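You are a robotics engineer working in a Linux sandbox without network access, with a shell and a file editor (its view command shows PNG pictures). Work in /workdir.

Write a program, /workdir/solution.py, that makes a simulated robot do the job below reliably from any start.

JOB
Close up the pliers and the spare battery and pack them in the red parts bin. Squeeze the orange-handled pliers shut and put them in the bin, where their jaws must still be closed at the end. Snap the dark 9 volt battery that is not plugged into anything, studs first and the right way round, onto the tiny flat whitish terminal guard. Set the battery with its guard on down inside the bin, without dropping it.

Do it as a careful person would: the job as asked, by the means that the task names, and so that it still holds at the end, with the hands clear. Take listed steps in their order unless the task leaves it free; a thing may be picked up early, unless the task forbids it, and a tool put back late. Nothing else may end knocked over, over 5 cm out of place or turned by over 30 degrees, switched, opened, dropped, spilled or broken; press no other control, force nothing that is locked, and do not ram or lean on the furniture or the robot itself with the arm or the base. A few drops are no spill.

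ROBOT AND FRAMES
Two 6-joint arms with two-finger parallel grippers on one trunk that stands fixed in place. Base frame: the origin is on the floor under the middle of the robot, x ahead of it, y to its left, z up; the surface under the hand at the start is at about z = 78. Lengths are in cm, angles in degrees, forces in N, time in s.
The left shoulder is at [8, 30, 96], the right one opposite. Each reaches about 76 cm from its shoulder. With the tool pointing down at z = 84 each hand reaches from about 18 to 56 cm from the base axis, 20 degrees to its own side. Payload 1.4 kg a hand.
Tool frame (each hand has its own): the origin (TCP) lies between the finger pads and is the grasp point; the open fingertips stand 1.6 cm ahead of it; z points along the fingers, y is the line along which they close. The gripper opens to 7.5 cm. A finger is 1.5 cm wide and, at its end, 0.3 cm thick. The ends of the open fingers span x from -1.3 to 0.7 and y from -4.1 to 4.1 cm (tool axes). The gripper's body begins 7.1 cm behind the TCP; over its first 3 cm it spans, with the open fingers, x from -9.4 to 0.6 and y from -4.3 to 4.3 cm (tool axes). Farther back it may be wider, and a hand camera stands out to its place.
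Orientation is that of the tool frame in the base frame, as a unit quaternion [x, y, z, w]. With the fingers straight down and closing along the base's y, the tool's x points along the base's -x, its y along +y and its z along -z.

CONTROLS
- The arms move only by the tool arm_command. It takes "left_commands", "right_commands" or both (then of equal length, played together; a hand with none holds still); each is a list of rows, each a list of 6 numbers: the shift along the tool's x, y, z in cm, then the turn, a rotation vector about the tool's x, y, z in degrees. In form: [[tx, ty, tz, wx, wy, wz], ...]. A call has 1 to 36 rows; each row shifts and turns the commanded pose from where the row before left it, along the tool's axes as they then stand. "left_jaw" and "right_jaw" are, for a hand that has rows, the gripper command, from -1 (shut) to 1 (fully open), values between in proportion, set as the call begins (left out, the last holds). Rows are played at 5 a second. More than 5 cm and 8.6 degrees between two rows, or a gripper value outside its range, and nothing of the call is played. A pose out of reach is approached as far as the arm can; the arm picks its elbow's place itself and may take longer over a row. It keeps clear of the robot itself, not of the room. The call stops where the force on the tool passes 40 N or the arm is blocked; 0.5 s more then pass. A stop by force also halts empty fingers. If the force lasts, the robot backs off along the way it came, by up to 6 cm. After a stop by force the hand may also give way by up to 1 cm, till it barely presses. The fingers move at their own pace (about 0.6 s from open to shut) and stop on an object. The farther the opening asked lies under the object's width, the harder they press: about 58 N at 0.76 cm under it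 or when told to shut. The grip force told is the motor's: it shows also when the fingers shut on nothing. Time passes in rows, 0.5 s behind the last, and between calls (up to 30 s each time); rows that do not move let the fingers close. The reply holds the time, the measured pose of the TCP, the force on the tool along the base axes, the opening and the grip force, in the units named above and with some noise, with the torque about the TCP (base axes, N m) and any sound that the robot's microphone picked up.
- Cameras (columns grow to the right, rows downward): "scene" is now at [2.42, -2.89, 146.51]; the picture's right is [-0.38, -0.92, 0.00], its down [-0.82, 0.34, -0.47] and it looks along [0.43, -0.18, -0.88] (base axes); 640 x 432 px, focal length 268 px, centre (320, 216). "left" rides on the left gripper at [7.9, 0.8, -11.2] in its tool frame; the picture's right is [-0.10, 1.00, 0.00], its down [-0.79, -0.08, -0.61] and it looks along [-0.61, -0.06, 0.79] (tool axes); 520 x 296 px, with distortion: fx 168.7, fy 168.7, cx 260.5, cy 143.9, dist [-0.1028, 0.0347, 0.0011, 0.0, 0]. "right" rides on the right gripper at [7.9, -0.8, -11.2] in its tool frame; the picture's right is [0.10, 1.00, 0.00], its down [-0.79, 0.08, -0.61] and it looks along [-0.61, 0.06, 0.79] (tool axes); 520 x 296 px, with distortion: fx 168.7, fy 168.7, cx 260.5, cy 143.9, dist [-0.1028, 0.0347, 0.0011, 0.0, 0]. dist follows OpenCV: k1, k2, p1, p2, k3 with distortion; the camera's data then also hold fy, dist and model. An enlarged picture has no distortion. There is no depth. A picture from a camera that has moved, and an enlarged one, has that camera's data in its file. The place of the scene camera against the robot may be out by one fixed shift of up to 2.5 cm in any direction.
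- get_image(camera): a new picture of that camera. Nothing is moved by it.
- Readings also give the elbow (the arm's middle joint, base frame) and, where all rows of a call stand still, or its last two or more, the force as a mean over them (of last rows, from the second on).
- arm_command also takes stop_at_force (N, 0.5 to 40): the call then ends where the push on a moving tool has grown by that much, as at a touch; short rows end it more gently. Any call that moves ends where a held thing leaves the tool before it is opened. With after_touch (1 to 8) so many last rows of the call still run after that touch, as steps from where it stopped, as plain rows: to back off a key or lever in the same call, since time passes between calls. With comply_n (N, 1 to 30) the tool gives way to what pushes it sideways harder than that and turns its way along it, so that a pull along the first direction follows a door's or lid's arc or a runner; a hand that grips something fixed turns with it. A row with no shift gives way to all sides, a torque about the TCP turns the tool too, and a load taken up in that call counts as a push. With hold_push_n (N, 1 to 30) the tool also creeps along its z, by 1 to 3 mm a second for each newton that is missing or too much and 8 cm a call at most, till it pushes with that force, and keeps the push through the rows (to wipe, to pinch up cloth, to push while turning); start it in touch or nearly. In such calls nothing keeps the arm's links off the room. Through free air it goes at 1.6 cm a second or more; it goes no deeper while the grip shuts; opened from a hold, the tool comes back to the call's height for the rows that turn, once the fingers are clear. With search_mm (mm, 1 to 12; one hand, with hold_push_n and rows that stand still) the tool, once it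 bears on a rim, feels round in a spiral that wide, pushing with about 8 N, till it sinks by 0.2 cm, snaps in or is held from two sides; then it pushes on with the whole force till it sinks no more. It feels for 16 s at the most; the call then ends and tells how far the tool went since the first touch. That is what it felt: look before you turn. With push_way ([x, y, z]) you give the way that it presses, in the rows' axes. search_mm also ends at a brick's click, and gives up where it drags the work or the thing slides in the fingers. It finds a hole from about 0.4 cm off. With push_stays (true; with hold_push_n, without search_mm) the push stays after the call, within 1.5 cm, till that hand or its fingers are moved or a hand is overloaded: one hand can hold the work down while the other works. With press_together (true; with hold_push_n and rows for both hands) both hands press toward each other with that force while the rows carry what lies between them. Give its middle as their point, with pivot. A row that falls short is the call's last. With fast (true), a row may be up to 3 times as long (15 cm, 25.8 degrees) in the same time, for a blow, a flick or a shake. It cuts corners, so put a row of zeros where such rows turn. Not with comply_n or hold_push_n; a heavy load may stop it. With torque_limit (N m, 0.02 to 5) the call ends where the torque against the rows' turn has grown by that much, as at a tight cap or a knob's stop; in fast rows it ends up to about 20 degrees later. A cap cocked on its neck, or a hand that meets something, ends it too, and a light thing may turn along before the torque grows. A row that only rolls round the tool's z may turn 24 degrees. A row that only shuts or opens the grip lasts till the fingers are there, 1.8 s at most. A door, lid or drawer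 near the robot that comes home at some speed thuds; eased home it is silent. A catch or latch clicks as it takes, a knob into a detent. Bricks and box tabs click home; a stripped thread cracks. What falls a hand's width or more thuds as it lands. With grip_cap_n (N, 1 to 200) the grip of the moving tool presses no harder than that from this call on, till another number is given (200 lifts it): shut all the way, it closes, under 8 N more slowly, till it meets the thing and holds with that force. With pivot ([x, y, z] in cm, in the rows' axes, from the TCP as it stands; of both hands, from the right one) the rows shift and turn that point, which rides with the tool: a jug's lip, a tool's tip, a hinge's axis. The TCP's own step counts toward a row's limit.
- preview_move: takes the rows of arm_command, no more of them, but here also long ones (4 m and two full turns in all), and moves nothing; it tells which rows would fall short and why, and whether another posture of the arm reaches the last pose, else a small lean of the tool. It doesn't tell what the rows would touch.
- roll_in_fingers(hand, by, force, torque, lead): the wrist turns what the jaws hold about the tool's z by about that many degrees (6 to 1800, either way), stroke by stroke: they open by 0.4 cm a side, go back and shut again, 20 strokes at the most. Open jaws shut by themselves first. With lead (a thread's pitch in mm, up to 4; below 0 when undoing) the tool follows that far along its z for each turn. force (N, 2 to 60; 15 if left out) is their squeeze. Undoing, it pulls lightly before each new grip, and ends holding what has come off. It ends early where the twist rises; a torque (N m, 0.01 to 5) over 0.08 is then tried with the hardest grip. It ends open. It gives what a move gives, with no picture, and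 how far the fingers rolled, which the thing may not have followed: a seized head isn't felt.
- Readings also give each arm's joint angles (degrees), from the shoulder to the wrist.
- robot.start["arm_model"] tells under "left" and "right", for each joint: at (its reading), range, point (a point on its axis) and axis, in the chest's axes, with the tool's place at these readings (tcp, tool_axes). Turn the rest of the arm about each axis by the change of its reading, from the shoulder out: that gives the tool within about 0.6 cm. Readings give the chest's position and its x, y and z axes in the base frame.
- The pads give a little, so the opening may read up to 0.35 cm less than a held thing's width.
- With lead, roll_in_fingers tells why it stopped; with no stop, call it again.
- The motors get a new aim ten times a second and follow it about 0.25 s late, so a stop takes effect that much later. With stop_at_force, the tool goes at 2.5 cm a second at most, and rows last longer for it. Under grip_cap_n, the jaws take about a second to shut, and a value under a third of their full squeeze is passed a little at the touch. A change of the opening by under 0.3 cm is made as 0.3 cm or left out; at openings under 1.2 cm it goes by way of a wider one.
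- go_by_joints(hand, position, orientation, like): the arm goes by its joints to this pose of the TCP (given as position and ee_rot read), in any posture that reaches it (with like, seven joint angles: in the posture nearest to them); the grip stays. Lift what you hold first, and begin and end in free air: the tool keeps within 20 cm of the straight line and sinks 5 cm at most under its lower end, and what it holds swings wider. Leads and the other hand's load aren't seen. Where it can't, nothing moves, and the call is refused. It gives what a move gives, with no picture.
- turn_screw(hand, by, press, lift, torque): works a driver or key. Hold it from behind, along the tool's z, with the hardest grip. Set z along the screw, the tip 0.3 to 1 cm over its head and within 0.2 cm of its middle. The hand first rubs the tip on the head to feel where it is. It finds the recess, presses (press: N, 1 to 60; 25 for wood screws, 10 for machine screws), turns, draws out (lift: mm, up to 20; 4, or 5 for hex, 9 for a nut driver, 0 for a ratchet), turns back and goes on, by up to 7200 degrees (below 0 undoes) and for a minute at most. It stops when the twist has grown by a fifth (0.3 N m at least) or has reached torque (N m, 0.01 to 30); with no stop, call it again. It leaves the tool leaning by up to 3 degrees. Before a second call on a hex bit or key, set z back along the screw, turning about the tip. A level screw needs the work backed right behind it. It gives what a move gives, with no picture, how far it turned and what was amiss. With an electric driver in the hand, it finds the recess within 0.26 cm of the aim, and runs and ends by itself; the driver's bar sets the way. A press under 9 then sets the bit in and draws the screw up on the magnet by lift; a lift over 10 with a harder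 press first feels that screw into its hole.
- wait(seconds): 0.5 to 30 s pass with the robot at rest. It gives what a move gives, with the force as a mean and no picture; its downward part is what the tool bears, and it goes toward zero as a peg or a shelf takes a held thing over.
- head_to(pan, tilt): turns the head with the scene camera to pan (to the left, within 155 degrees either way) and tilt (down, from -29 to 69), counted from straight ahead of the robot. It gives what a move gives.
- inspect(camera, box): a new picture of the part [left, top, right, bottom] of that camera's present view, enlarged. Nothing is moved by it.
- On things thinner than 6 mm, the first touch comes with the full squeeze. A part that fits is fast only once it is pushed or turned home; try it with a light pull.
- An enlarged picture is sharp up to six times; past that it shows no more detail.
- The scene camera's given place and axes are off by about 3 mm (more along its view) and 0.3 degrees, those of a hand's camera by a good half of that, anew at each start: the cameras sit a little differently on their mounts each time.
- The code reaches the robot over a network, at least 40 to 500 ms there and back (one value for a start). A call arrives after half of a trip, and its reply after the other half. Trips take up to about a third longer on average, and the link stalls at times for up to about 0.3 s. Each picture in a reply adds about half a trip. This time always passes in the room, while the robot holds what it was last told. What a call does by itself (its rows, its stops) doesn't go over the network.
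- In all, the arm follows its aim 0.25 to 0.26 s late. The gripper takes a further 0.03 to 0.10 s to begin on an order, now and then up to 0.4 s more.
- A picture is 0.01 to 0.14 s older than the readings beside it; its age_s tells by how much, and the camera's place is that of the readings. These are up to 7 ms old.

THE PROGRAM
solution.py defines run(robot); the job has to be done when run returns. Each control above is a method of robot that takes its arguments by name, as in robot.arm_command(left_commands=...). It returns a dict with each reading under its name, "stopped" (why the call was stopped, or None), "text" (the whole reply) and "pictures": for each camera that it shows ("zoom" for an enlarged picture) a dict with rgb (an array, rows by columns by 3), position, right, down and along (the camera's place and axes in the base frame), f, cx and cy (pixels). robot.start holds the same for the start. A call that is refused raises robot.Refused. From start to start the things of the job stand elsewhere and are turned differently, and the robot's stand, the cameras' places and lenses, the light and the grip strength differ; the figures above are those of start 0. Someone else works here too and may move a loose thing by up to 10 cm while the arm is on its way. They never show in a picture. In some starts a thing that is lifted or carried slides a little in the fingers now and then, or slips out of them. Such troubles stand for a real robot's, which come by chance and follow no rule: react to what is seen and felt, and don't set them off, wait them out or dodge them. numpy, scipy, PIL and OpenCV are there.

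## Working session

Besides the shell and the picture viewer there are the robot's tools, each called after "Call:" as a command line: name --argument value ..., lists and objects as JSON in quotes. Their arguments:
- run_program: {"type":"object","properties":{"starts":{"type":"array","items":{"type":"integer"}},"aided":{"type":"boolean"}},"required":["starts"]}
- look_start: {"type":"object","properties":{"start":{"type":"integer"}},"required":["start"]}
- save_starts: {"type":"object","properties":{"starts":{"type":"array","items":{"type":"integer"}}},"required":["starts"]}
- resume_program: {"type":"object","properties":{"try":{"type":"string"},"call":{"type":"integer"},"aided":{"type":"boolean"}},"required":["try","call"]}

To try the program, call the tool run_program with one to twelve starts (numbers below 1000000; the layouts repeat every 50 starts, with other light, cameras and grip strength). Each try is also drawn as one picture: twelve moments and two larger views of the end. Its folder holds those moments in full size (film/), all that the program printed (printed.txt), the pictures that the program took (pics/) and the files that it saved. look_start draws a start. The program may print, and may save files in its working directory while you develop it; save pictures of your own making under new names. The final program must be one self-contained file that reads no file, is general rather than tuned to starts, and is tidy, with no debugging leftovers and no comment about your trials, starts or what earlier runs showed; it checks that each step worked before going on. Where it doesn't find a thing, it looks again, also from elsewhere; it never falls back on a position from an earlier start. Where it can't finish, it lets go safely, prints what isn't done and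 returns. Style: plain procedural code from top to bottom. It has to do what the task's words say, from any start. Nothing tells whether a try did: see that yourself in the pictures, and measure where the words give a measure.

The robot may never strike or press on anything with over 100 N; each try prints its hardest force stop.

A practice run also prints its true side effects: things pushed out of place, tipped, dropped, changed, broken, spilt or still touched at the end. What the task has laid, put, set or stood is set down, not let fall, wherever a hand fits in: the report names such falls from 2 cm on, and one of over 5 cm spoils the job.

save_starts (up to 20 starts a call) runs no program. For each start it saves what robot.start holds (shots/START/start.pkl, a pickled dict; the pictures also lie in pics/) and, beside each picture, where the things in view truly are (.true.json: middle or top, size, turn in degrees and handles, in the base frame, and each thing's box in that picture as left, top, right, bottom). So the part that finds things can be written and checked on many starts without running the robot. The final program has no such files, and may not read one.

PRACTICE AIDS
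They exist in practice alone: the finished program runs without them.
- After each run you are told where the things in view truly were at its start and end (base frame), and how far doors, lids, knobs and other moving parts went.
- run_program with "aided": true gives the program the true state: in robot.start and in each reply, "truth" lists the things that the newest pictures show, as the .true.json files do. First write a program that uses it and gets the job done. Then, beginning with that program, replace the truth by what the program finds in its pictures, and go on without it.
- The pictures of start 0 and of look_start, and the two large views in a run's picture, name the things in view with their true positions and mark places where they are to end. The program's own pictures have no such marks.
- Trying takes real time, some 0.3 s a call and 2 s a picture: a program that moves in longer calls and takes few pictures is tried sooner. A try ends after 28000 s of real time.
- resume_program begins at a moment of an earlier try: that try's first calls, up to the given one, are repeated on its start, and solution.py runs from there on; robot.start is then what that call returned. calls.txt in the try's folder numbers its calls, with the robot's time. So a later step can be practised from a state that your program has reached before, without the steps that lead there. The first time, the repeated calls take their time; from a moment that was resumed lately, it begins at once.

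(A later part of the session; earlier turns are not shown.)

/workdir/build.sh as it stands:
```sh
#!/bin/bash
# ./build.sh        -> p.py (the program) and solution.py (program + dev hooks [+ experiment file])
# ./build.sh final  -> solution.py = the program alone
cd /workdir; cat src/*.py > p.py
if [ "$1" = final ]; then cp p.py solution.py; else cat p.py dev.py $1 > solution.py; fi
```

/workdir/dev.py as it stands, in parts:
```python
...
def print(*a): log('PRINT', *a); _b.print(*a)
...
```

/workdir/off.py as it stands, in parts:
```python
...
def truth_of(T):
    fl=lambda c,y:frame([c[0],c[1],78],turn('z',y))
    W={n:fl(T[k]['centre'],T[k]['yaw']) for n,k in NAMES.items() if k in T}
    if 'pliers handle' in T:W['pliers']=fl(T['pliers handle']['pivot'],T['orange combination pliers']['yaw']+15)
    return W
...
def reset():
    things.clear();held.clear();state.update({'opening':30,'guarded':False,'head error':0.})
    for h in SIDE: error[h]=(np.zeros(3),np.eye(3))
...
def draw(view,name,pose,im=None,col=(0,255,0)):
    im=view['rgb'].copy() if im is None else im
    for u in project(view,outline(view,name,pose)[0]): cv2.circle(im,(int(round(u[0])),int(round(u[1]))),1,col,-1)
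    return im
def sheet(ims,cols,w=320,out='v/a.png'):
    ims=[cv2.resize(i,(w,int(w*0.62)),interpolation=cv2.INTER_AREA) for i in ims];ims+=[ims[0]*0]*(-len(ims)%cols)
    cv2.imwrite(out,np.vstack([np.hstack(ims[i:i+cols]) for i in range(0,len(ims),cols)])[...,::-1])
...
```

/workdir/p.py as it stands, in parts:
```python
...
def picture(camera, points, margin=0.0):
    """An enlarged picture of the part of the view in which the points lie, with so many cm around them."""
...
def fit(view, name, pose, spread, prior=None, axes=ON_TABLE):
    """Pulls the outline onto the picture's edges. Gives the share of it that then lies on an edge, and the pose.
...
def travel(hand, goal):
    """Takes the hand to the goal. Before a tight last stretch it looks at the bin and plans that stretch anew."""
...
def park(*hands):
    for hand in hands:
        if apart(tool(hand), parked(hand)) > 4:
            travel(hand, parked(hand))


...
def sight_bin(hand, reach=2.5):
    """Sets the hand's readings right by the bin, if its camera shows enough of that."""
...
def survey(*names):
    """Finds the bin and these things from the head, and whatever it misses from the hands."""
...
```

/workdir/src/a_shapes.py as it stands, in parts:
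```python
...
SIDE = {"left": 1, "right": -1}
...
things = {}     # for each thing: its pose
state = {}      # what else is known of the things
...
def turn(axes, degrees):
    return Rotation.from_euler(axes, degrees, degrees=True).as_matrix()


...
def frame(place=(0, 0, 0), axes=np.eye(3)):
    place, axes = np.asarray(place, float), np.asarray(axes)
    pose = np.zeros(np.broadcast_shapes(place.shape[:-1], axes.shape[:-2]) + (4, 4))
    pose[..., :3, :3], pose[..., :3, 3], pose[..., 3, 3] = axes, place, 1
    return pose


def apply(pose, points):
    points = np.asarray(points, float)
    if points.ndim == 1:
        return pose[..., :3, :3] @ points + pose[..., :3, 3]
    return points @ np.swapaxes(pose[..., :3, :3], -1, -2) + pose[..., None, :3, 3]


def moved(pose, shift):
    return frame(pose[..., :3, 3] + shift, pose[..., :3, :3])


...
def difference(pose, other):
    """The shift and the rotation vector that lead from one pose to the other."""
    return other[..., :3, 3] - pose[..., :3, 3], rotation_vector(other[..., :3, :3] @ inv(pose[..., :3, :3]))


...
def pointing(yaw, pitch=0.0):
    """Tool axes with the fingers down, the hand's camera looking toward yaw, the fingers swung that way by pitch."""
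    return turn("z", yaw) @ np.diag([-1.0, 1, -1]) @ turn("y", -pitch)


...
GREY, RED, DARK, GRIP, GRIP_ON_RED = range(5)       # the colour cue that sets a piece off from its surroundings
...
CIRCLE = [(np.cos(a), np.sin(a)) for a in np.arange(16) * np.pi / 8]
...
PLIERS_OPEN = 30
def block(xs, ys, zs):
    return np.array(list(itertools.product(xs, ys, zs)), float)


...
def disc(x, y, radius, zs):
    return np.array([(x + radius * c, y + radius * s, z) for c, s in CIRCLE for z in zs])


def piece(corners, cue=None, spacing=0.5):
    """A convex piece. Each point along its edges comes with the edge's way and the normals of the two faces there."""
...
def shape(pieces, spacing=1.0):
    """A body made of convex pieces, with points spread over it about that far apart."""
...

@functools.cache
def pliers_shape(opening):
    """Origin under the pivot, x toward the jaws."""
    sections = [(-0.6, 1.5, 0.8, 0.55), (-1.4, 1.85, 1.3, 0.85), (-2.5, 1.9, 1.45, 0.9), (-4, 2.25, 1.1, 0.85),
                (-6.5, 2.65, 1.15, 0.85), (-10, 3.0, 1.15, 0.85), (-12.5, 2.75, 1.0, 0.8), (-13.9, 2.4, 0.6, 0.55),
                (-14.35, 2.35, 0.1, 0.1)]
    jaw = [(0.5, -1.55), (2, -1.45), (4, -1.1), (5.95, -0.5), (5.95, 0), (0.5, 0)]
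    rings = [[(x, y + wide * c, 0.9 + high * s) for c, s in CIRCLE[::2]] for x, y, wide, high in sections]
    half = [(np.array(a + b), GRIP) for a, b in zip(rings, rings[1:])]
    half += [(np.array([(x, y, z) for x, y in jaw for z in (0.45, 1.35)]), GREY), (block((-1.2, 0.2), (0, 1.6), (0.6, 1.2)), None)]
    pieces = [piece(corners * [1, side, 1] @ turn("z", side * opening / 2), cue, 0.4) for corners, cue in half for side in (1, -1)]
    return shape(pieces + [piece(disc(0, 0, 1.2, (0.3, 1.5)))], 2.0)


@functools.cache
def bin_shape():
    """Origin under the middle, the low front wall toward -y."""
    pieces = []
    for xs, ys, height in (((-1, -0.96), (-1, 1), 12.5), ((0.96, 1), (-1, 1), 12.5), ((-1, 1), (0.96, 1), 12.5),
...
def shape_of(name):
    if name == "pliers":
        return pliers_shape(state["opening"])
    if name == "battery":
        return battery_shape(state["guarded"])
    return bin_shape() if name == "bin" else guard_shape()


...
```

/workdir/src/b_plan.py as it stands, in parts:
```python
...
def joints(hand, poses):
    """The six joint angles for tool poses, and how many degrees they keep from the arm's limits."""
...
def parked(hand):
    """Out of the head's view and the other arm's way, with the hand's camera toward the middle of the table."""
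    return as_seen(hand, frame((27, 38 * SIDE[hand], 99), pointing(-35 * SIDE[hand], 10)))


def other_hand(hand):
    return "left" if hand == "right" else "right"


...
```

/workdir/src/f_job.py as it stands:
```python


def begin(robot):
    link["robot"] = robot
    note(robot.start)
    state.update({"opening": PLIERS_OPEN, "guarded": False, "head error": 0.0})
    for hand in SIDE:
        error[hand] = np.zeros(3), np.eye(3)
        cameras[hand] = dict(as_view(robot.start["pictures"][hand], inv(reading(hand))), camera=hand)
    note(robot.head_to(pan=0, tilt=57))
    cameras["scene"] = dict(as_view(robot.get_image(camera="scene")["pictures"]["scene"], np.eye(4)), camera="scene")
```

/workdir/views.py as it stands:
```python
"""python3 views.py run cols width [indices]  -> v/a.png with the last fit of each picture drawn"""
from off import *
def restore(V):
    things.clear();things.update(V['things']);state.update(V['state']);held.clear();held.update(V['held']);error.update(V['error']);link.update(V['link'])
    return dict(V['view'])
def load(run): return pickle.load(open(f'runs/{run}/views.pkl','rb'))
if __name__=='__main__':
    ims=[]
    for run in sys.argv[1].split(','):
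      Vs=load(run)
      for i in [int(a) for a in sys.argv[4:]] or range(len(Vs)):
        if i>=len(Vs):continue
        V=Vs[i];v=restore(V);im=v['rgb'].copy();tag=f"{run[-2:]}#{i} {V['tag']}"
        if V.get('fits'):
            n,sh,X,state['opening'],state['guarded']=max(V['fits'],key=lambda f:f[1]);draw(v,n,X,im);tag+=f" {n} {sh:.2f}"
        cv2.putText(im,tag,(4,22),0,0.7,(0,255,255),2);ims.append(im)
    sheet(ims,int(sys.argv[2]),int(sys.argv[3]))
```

View /workdir/v/a.png

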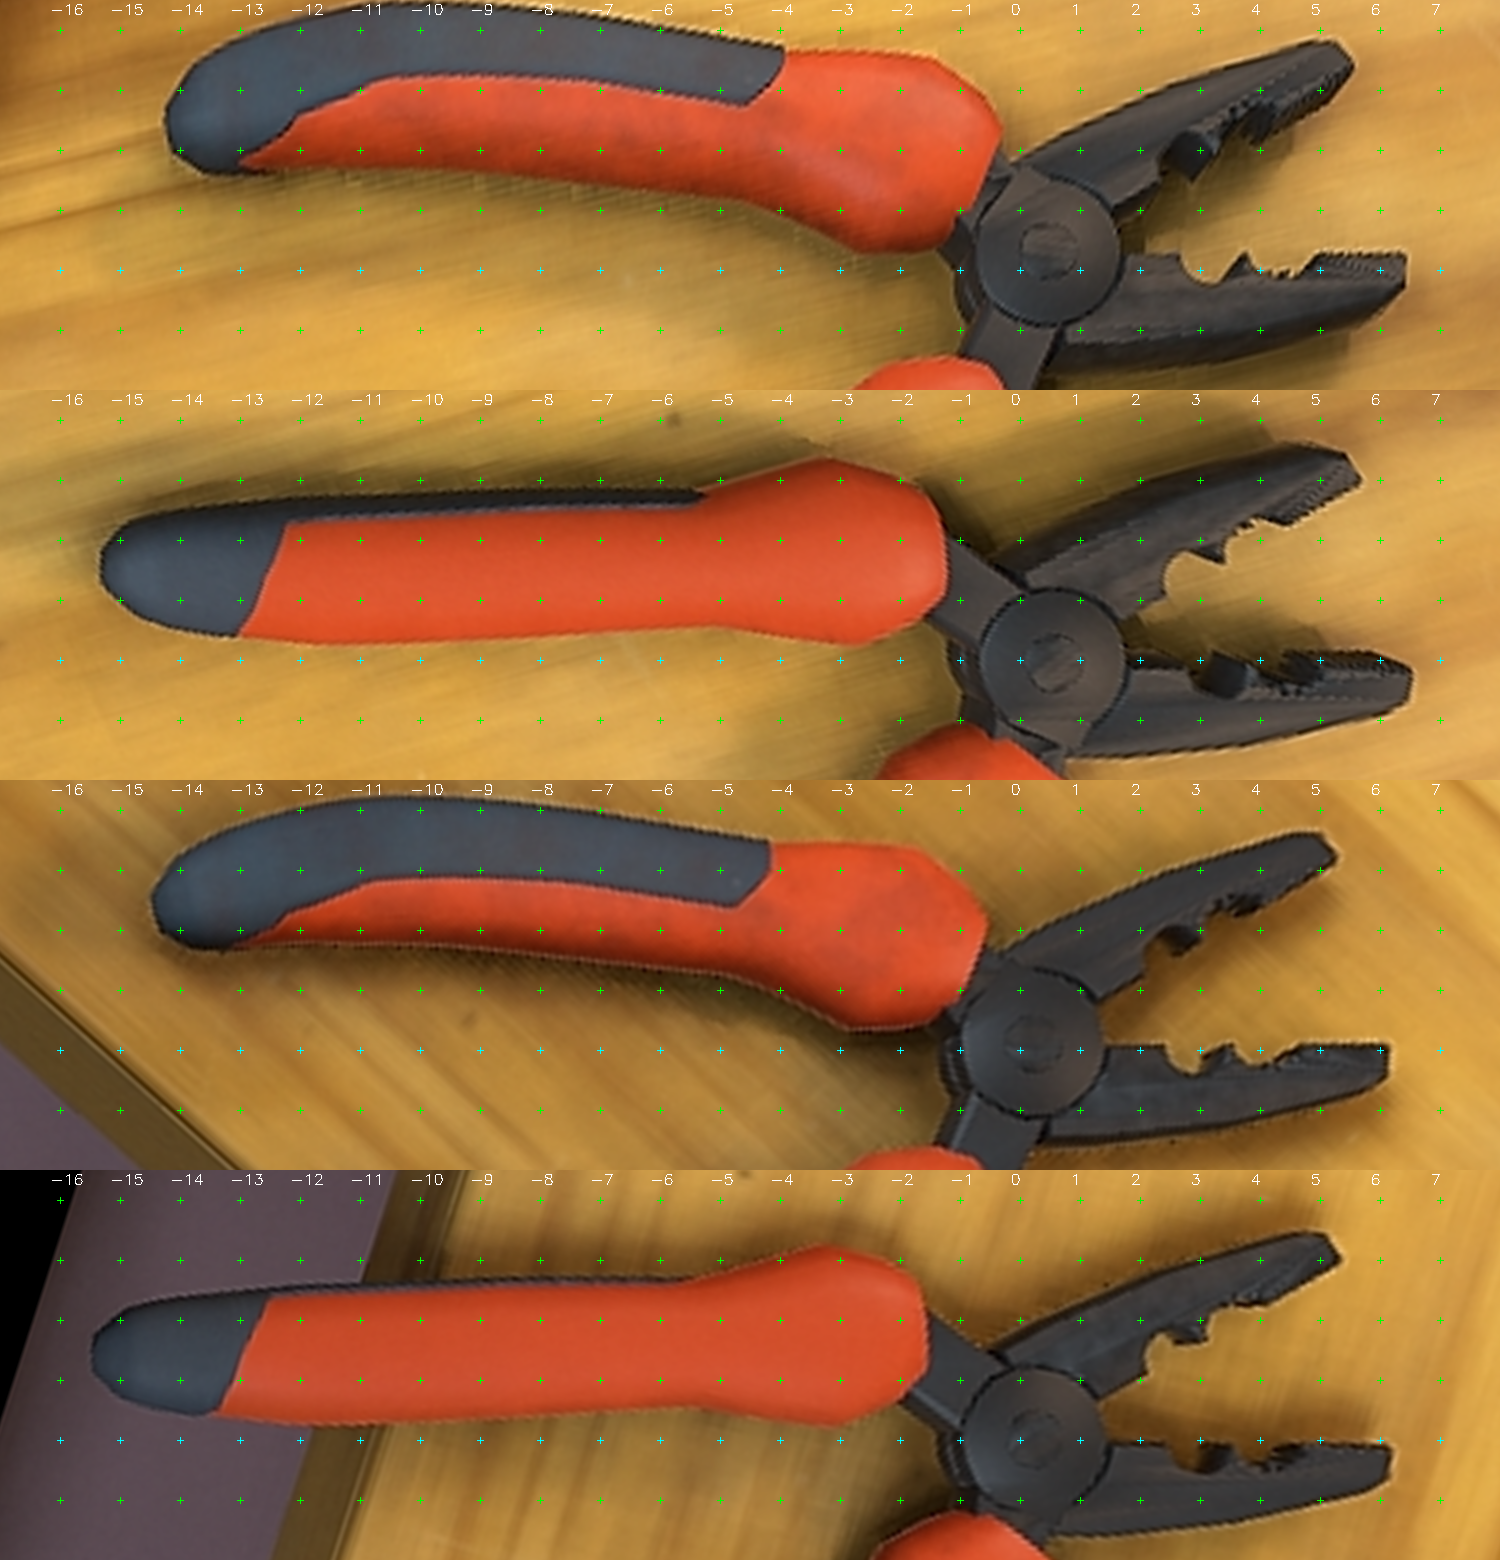

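```bash
cd /workdir
python3 - <<'E'
import re
s=open('src/a_shapes.py').read()
a=s.index('@functools.cache\ndef pliers_shape');b=s.index('@functools.cache\ndef bin_shape')
s=s[:a]+'''@functools.cache
def pliers_shape(opening, face):
    """Origin under the pivot, x toward the jaws. The curved handle lies toward +y, or with face -1 toward -y."""
    curved = [(-0.6, 1.3, 2.5), (-1.7, 0.35, 3.35), (-2.8, 0.35, 3.42), (-4.6, 1.2, 3.48), (-7, 1.52, 3.92), (-10, 1.72, 4.18),
              (-12, 1.75, 3.92), (-13.3, 1.65, 3.5), (-14.05, 1.9, 3.0), (-14.35, 2.3, 2.55)]
    straight = [(-1.6, 1.1, 2.3), (-2, 0.65, 2.9), (-3.2, 0.27, 3.24), (-5.3, 0.58, 2.67), (-11.5, 0.27, 2.6), (-13.5, 0.42, 2.44),
                (-14.7, 0.65, 2.2), (-15.2, 1.0, 1.85), (-15.4, 1.3, 1.55)]
    jaw = np.array([(x, y, z) for x, y in [(0.5, -1.55), (2, -1.5), (4, -1.15), (5.95, -0.5), (5.95, 0), (0.5, 0)] for z in (0.45, 1.35)])
    pieces = [piece(disc(0, 0, 1.25, (0.3, 1.5)))]
    for sections, side in ((curved, face), (straight, -face)):
        rings = [[(x, (inner + outer + (outer - inner) * c) / 2, 0.9 + min(0.4 * (outer - inner), 0.9) * s) for c, s in CIRCLE]
                 for x, inner, outer in sections]
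        half = [(np.array(a + b), GRIP) for a, b in zip(rings, rings[1:])] + [(jaw, GREY), (block((-1.7, 0.2), (0, 1.6), (0.6, 1.2)), None)]
        pieces += [piece(corners * [1, side, 1] @ turn("z", side * opening / 2), cue, 0.4) for corners, cue in half]
    return shape(pieces, 2.0)


'''+s[b:]
s=s.replace('return pliers_shape(state["opening"])','return pliers_shape(state["opening"], state["face"])')
open('src/a_shapes.py','w').write(s)
s=open('src/b_plan.py').read()
s=s.replace('pointing(-35 * SIDE[hand], 10)','pointing(-45 * SIDE[hand], 35)').replace('(27, 38 * SIDE[hand], 99)','(36, 38 * SIDE[hand], 99)')
open('src/b_plan.py','w').write(s)
s=open('src/f_job.py').read()
s=s.replace('"opening": PLIERS_OPEN, ','"opening": PLIERS_OPEN, "face": 1, ')
open('src/f_job.py','w').write(s)
s=open('off.py').read()
s=s.replace("'opening':30,","'opening':30,'face':1,")
open('off.py','w').write(s)
E
./build.sh; cat > t6.py <<'E'
from views import *
ims=[];reset()
for run in ('012_start2','012_start28','012_start6','012_start31'):
    V=load(run)[-3];v=restore(V);W=truth_of(V['T']);X=moved(W['pliers'],things['bin'][:3,3]-W['bin'][:3,3]);state['opening']=30
    sh,Y=fit(v,'pliers',X,(3,3,.3,.5,.5,8));print(sh,*difference(X,Y));ims.append(draw(v,'pliers',Y))
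sheet(ims,2,780)
for h in SIDE: print(joints(h,parked(h)))
E
python3 t6.py
cat > x1.py <<'E'
def experiment(robot):
    begin(robot)
    survey("pliers", "battery", "guard")
    B=things['bin']
    for h,c,yaw,pitch in (('left',(0,0,20),-40,-10),('left',(0,3,19),-90,0),('right',(0,-3,19),90,0),('right',(0,0,21),20,-10)):
        park(other_hand(h))
        travel(h,frame(B[:3,3]+c,pointing(yaw,pitch)))
        sight_bin(h)
        picture(h,apply(B,bin_shape()['points']),0.5)
E
./build.sh x1.py
```

```text
0.7310924369747899 [-0.3 -0.   0.2] [-0.1 -0.  -0.4]
0.71875 [-0.2  0.1  0.1] [ 0.2 -0.2 -0.5]
0.8201754385964912 [-0.1 -0.   0.2] [-0.1 -0.1 -0.2]
0.7931034482758621 [-0.2  0.1  0.3] [ 0.1 -0.   0.1]
(array([[ 25.3,  -0.8, 104.7,  62.8, -32.7,  66.4]]), array([25.2]))
(array([[-25.3,  -0.8, 104.7,  62.8,  32.7, -66.4]]), array([25.2]))
```

View /workdir/v/a.png

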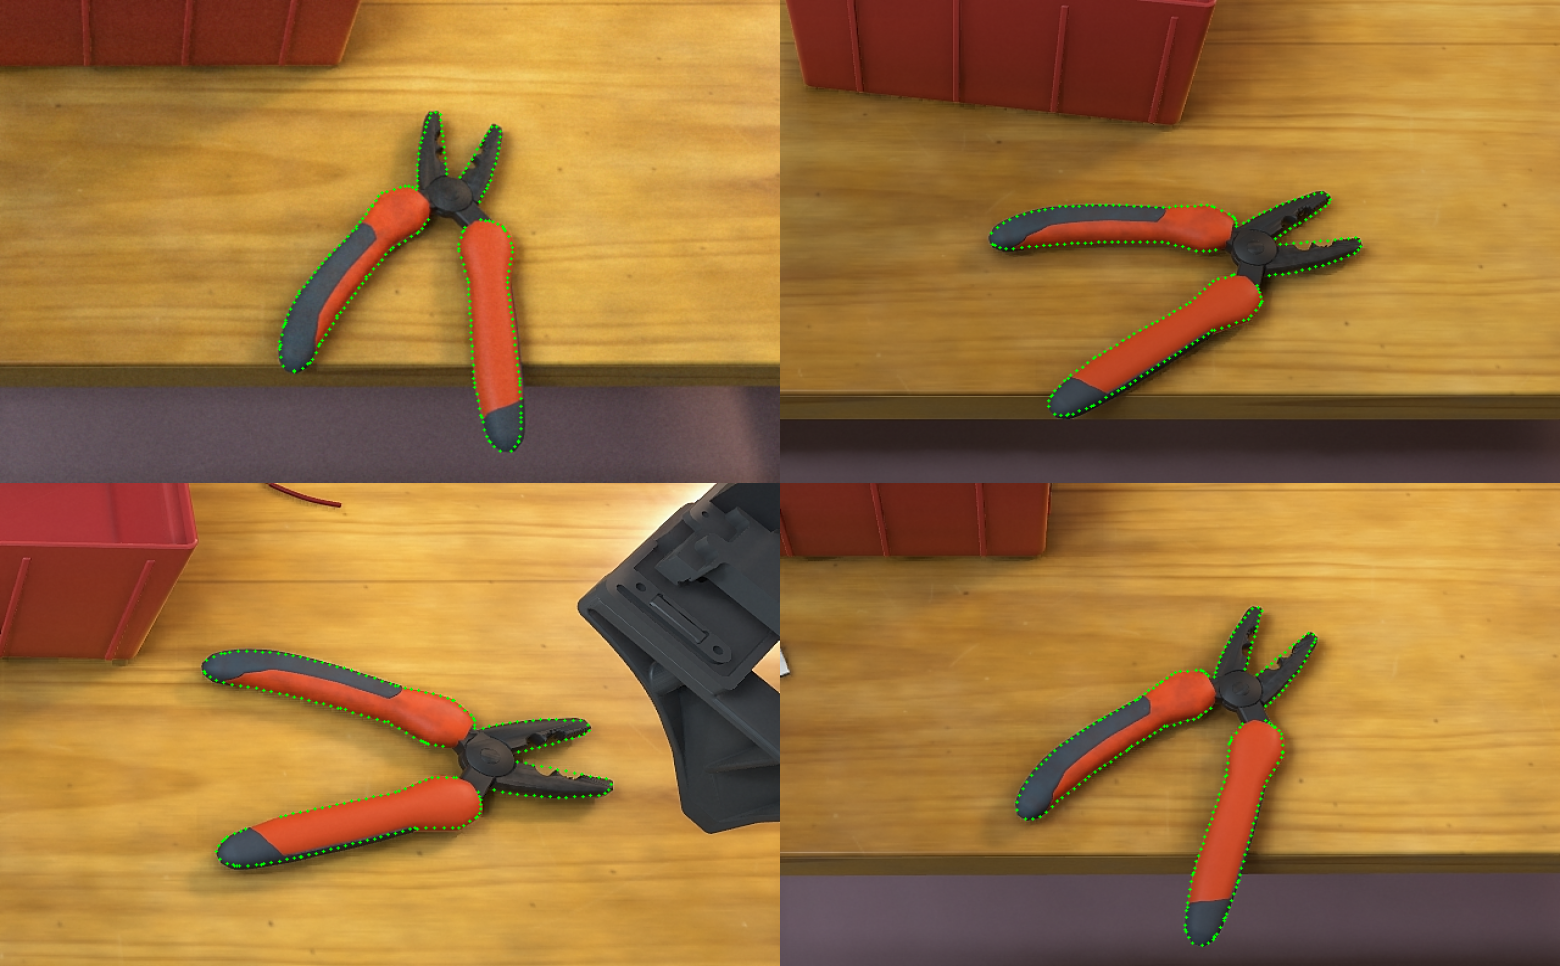

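Call:
run_program --starts '[32]' --aided true

```text
start 32: the program ran to its end; ended at 63 s after 51 calls; force stops 0; side effects: none; picture: runs/013_start32/film.png
truly, at the start (base frame, cm): pliers handle middle [27.9, -19.7, 78.9], turned to 30.0 degrees (shut 0.0, open 30.0); orange combination pliers middle [33.1, -21.3, 78.9], turned -101.0 degrees; battery terminal guard middle [37.1, 5.9, 78.3], turned -77.0 degrees; short red wire middle [54.5, -31.6, 78.2], turned -116.0 degrees; spare 9 volt battery middle [48.0, 15.0, 80.3], turned -90.0 degrees; red parts bin middle [47.3, -10.6, 84.2], turned 0.0 degrees; cream surface socket middle [64.9, 25.8, 80.0], turned -84.0 degrees; light blue cable middle [67.6, -40.9, 78.8]; clear-handled screwdriver middle [68.4, -10.5, 78.8], turned 17.0 degrees; tall blue housing middle [56.5, 58.5, 81.2], turned -104.0 degrees; white cable middle [70.4, -45.0, 79.2]; single-stripped white lead middle [66.5, -6.3, 78.2], turned -168.0 degrees; single-stripped blue lead middle [71.2, -8.0, 78.2], turned 179.0 degrees; white switch third rocker middle [65.0, -0.8, 80.4], turned to 7.0 degrees (shut -7.0, open 7.0); white switch second rocker middle [66.9, -0.9, 80.4], turned to 7.0 degrees (shut -7.0, open 7.0); white triple switch middle [66.9, -0.9, 79.2], turned -93.0 degrees
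truly, at the end (base frame, cm): pliers handle middle [27.9, -19.7, 78.9], turned to 30.0 degrees (shut 0.0, open 30.0); orange combination pliers middle [33.1, -21.3, 78.9], turned -101.0 degrees; reject bin top [47.3, -10.6, 78.4], turned 0.0 degrees; battery terminal guard middle [37.1, 5.9, 78.3], turned -77.0 degrees; red parts bin middle [47.3, -10.6, 84.2], turned 0.0 degrees; spare 9 volt battery middle [48.0, 15.0, 80.3], turned -90.0 degrees; short red wire middle [54.5, -31.6, 78.2], turned -116.0 degrees; white switch third rocker middle [65.0, -0.8, 80.4], turned to 7.0 degrees (shut -7.0, open 7.0); white switch second rocker middle [66.9, -0.9, 80.4], turned to 7.0 degrees (shut -7.0, open 7.0); white triple switch middle [66.9, -0.9, 79.2], turned -93.0 degrees; single-stripped white lead middle [66.5, -6.3, 78.2], turned -168.0 degrees; clear-handled screwdriver middle [68.4, -10.5, 78.8], turned 17.0 degrees; white switch first rocker middle [68.9, -1.0, 80.4], turned to -7.0 degrees (shut -7.0, open 7.0); single-stripped blue lead middle [71.2, -8.0, 78.2], turned 179.0 degrees; light blue cable middle [67.6, -40.9, 78.8]; cream surface socket middle [64.9, 25.8, 80.0], turned -84.0 degrees
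truly, parts that move: pliers handle turns from 0 (shut) to 30 (open) degrees: 30 at the start, 30 to 30 on the way, 30 at the end; white switch third rocker turns from -7 (shut) to 7 (open) degrees: 7 at the start, 7 to 7 on the way, 7 at the end; white switch second rocker turns from -7 (shut) to 7 (open) degrees: 7 at the start, 7 to 7 on the way, 7 at the end; white switch first rocker turns from -7 (shut) to 7 (open) degrees: -7 at the start, -7 to -7 on the way, -7 at the end
Traceback (most recent call last):
  File "solution.py", line 944, in run
    try: (globals().get('experiment') or _run)(_Robot(robot))
         ~~~~~~~~~~~~~~~~~~~~~~~~~~~~~~~~~~~~~^^^^^^^^^^^^^^^
  File "solution.py", line 956, in experiment
    travel(h,frame(B[:3,3]+c,pointing(yaw,pitch)))
    ~~~~~~^^^^^^^^^^^^^^^^^^^^^^^^^^^^^^^^^^^^^^^^
  File "solution.py", line 788, in travel
    follow(hand, path[:start + 1], carefully=True)
    ~~~~~~^^^^^^^^^^^^^^^^^^^^^^^^^^^^^^^^^^^^^^^^
  File "solution.py", line 752, in follow
    raise Trouble(f"the {hand} hand was held up")
<run_path>.Trouble: the left hand was held up
```

```bash
cd /workdir && ls && cat build.sh && wc -l src/* && cat src/a_shapes.py
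```

```text
build.sh
dev.py
e1.py
e2.py
e3.py
e4.py
e5.py
e6.py
e7.py
err.pkl
fitbin0.py
kin.py
lib0.py
lib1.py
lib2.py
mont.py
o1.txt
o2.txt
off.py
old
p.py
pics
runs
shots
show.py
solution.py
src
start0
t1.py
t2.py
t3.py
t4.py
t5.py
t6.py
tab.py
top.py
v
views.py
vis.py
x1.py
#!/bin/bash
# ./build.sh        -> p.py (the program) and solution.py (program + dev hooks [+ experiment file])
# ./build.sh final  -> solution.py = the program alone
cd /workdir; cat src/*.py > p.py
if [ "$1" = final ]; then cp p.py solution.py; else cat p.py dev.py $1 > solution.py; fi
  231 src/a_shapes.py
  263 src/b_plan.py
  211 src/c_sight.py
   96 src/d_motion.py
   70 src/e_look.py
   11 src/f_job.py
  882 total
"""Squeezes the pliers shut and packs them in the red bin, then snaps the spare battery onto its guard and packs it too.

Poses are 4 x 4 matrices in cm. The things are found by fitting their outlines to the pictures. The hands do not lie
quite where their readings say, so before each close move a hand's own camera is used to set its readings right.
"""
import functools
import itertools

import cv2
import numpy as np
from numpy.linalg import inv, norm
from scipy.spatial import ConvexHull
from scipy.spatial.transform import Rotation

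TABLE = 78.0
FULL_GAP = 7.5
SIDE = {"left": 1, "right": -1}

link = {}       # the robot and its newest readings
cameras = {}    # for each camera: its whole view; for a hand's camera, as seen from the tool
error = {}      # for each hand: the shift and turn from its reading to where it is seen to be
things = {}     # for each thing: its pose
state = {}      # what else is known of the things
held = {}       # the thing that is carried: its name, the hand, its pose in the tool frame and the fingers' gap
dice = np.random.default_rng(0)


class Trouble(Exception):
    """A step did not work."""


# ---------------------------------------------------------------- poses

def turn(axes, degrees):
    return Rotation.from_euler(axes, degrees, degrees=True).as_matrix()


def rotation(vector):
    return Rotation.from_rotvec(vector, degrees=True).as_matrix()


def rotation_vector(axes):
    return Rotation.from_matrix(axes).as_rotvec(degrees=True)


def frame(place=(0, 0, 0), axes=np.eye(3)):
    place, axes = np.asarray(place, float), np.asarray(axes)
    pose = np.zeros(np.broadcast_shapes(place.shape[:-1], axes.shape[:-2]) + (4, 4))
    pose[..., :3, :3], pose[..., :3, 3], pose[..., 3, 3] = axes, place, 1
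    return pose


def apply(pose, points):
    points = np.asarray(points, float)
    if points.ndim == 1:
        return pose[..., :3, :3] @ points + pose[..., :3, 3]
    return points @ np.swapaxes(pose[..., :3, :3], -1, -2) + pose[..., None, :3, 3]


def moved(pose, shift):
    return frame(pose[..., :3, 3] + shift, pose[..., :3, :3])


def raised(pose, height):
    return moved(pose, np.multiply.outer(height, (0, 0, 1)))


def turned(pose, axes, about):
    return frame(about - axes @ about, axes) @ pose


def difference(pose, other):
    """The shift and the rotation vector that lead from one pose to the other."""
    return other[..., :3, 3] - pose[..., :3, 3], rotation_vector(other[..., :3, :3] @ inv(pose[..., :3, :3]))


def between(pose, other, share):
    shift, angle = difference(pose, other)
    return frame(pose[:3, 3] + np.multiply.outer(share, shift), rotation(np.multiply.outer(share, angle)) @ pose[:3, :3])


def pointing(yaw, pitch=0.0):
    """Tool axes with the fingers down, the hand's camera looking toward yaw, the fingers swung that way by pitch."""
    return turn("z", yaw) @ np.diag([-1.0, 1, -1]) @ turn("y", -pitch)


# ---------------------------------------------------------------- shapes

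GREY, RED, DARK, GRIP, GRIP_ON_RED = range(5)       # the colour cue that sets a piece off from its surroundings
CUES = np.array([(-0.5, -0.5, 1), (1, -1.6, 0.3), (-0.33, -0.33, -0.33), (0, -1, 0), (0, 1, 0)], "f4") / 255
CIRCLE = [(np.cos(a), np.sin(a)) for a in np.arange(16) * np.pi / 8]
BIN_FLOOR = 0.4
GUARD_TOP = 0.4
STUD_PITCH = 0.635
PLIERS_OPEN = 30


def block(xs, ys, zs):
    return np.array(list(itertools.product(xs, ys, zs)), float)


def rounded_block(xs, ys, zs, radius):
    corners = block(xs, ys, zs)
    signs = np.sign(corners - corners.mean(0))
    ways = block((0, 1), (0, 1), (0, 1))[1:]
    ways /= norm(ways, axis=1)[:, None]
    return (corners[:, None] + signs[:, None] * (ways - 1) * radius).reshape(-1, 3)


def disc(x, y, radius, zs):
    return np.array([(x + radius * c, y + radius * s, z) for c, s in CIRCLE for z in zs])


def piece(corners, cue=None, spacing=0.5):
    """A convex piece. Each point along its edges comes with the edge's way and the normals of the two faces there."""
    hull = ConvexHull(corners)
    normals, edges = hull.equations[:, :3], []
    for k, face in enumerate(hull.simplices):
        for i, other in enumerate(hull.neighbors[k]):
            if k < other and normals[k] @ normals[other] < 0.9999:
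                a, b = corners[np.delete(face, i)]
                count = round(norm(b - a) / spacing)
                edges += [(a + (b - a) * (j + 0.5) / count, (b - a) / norm(b - a), normals[k], normals[other]) for j in range(count)]
    return {"corners": corners[hull.vertices], "planes": np.unique(hull.equations.round(5), axis=0),
            "edges": np.reshape(edges, (-1, 4, 3)), "cue": cue}


def shape(pieces, spacing=1.0):
    """A body made of convex pieces, with points spread over it about that far apart."""
    points = np.vstack([part["corners"] for part in pieces] + [part["edges"][:, 0] for part in pieces])
    points = points[np.unique(np.round(points / spacing * 2), axis=0, return_index=True)[1]]
    drawn = [part for part in pieces if part["cue"] is not None] or pieces
    return {"pieces": pieces, "points": points, "middle": (points.min(0) + points.max(0)) / 2, "size": norm(np.ptp(points, axis=0)),
            "edges": np.vstack([part["edges"] for part in drawn]),
            "cues": np.concatenate([[part["cue"]] * len(part["edges"]) for part in drawn])}


@functools.cache
def pliers_shape(opening, face):
    """Origin under the pivot, x toward the jaws. The curved handle lies toward +y, or with face -1 toward -y."""
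    curved = [(-0.6, 1.3, 2.5), (-1.7, 0.35, 3.35), (-2.8, 0.35, 3.42), (-4.6, 1.2, 3.48), (-7, 1.52, 3.92), (-10, 1.72, 4.18),
              (-12, 1.75, 3.92), (-13.3, 1.65, 3.5), (-14.05, 1.9, 3.0), (-14.35, 2.3, 2.55)]
    straight = [(-1.6, 1.1, 2.3), (-2, 0.65, 2.9), (-3.2, 0.27, 3.24), (-5.3, 0.58, 2.67), (-11.5, 0.27, 2.6), (-13.5, 0.42, 2.44),
                (-14.7, 0.65, 2.2), (-15.2, 1.0, 1.85), (-15.4, 1.3, 1.55)]
    jaw = np.array([(x, y, z) for x, y in [(0.5, -1.55), (2, -1.5), (4, -1.15), (5.95, -0.5), (5.95, 0), (0.5, 0)] for z in (0.45, 1.35)])
    pieces = [piece(disc(0, 0, 1.25, (0.3, 1.5)))]
    for sections, side in ((curved, face), (straight, -face)):
        rings = [[(x, (inner + outer + (outer - inner) * c) / 2, 0.9 + min(0.4 * (outer - inner), 0.9) * s) for c, s in CIRCLE]
                 for x, inner, outer in sections]
        half = [(np.array(a + b), GRIP) for a, b in zip(rings, rings[1:])] + [(jaw, GREY), (block((-1.7, 0.2), (0, 1.6), (0.6, 1.2)), None)]
        pieces += [piece(corners * [1, side, 1] @ turn("z", side * opening / 2), cue, 0.4) for corners, cue in half]
    return shape(pieces, 2.0)


@functools.cache
def bin_shape():
    """Origin under the middle, the low front wall toward -y."""
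    pieces = []
    for xs, ys, height in (((-1, -0.96), (-1, 1), 12.5), ((0.96, 1), (-1, 1), 12.5), ((-1, 1), (0.96, 1), 12.5),
                           ((-1, 1), (-1, -0.97), 6.15), ((-1, 1), (-1, 1), BIN_FLOOR)):
        corners = block(xs, ys, (0, height))
        corners[:, :2] *= [7.0, 11.3] + corners[:, 2:] * 0.036
        pieces.append(piece(corners, RED, 0.4))
    return shape(pieces)


def guard_plate(top):
    return piece(rounded_block((-1.5, 1.5), (-1, 1), (top - GUARD_TOP, top), 0.04), GREY, 0.08)


@functools.cache
def guard_shape():
    """Origin under the middle, the ring toward +x and the small stud toward -x."""
    return shape([guard_plate(GUARD_TOP), piece(block((-1, 1), (-0.35, 0.35), (0.3, 0.6)))])


@functools.cache
def battery_shape(guarded):
    """Origin between the ends of the studs, the small one toward +x; the case has a grey band at that end."""
    pieces = [piece(rounded_block((-1.3, 1.3), (-0.85, 0.85), (0.25, 4.65), 0.1), GREY, 0.1),
              piece(block((-1.26, 1.26), (-0.83, 0.83), (1.2, 4.6)), DARK, 0.1), piece(block((-1, 0.9), (-0.35, 0.35), (0, 0.3)))]
    return shape(pieces + [guard_plate(0)] * guarded)


def shape_of(name):
    if name == "pliers":
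        return pliers_shape(state["opening"], state["face"])
    if name == "battery":
        return battery_shape(state["guarded"])
    return bin_shape() if name == "bin" else guard_shape()


def hand_shape(hand, gap):
    return gripper_shape(SIDE[hand], round(gap * 5) / 5)


@functools.cache
def gripper_shape(side, gap):
    """In the tool frame: the fingers, the gripper's body, the wrist, the camera and its stalk."""
    tip = block((-0.8, 0.6), (0, 0.3), (1.6,))
    middle = np.array([(0.7, 0, -1.5), (-3.4, 0, -1.5), (-3.4, 0.6, -1.5), (0.7, 0.9, -1.5)])
    root = block((-9.5, 0.8), (0, 2.3), (-5.3, -7.1))
    parts = [(np.vstack(pair) + [0, gap / 2, 0]) * [1, way, 1] for pair in ((tip, middle), (middle, root)) for way in (1, -1)]
    parts += [block((-9.6, 0.8), (-4.3, 4.3), (-8.5, -5.8)), block((-9.4, -7), (-1.5, 1.5), (-11.3, -8.5)),
              disc(-4.4, 0, 3, (-8.5, -21))[np.arange(32) % 4 < 2],
              block((-1.1, 1.1), (-1.1, 1.1), (-1.1, 1.1)) @ turn("y", 38) + [8.7, 0.85 * side, -12.0],
              np.vstack([block((x,), (y - 0.4, y + 0.4), (-12.3, -11.4)) for x, y in ((-1.5, 0), (7.5, 0.8 * side))])]
    return shape([piece(corners, spacing=1.0) for corners in parts])


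def middle_of(name, pose):
    return apply(pose, shape_of(name)["middle"])


def lowest(poses, points):
    return (poses[..., 2, :3] @ points.T).min(-1) + poses[..., 2, 3]


def resting(name, poses, floor=TABLE):
    return raised(poses, floor - lowest(poses, shape_of(name)["points"]))


def in_bin(name, pose):
    return name != "bin" and "bin" in things and (abs(apply(inv(things["bin"]), middle_of(name, pose))[:2]) < (7, 11.3)).all()


def levelled(name, pose):
    """The nearest pose in which the thing rests on one of its sides."""
    axis = pose[:3, abs(pose[2, :3]).argmax()]
    level = turned(pose, rotation(np.degrees(np.cross(axis * np.sign(axis[2]), (0, 0, 1)))), middle_of(name, pose))
    return resting(name, level, TABLE + BIN_FLOOR * in_bin(name, pose))
```

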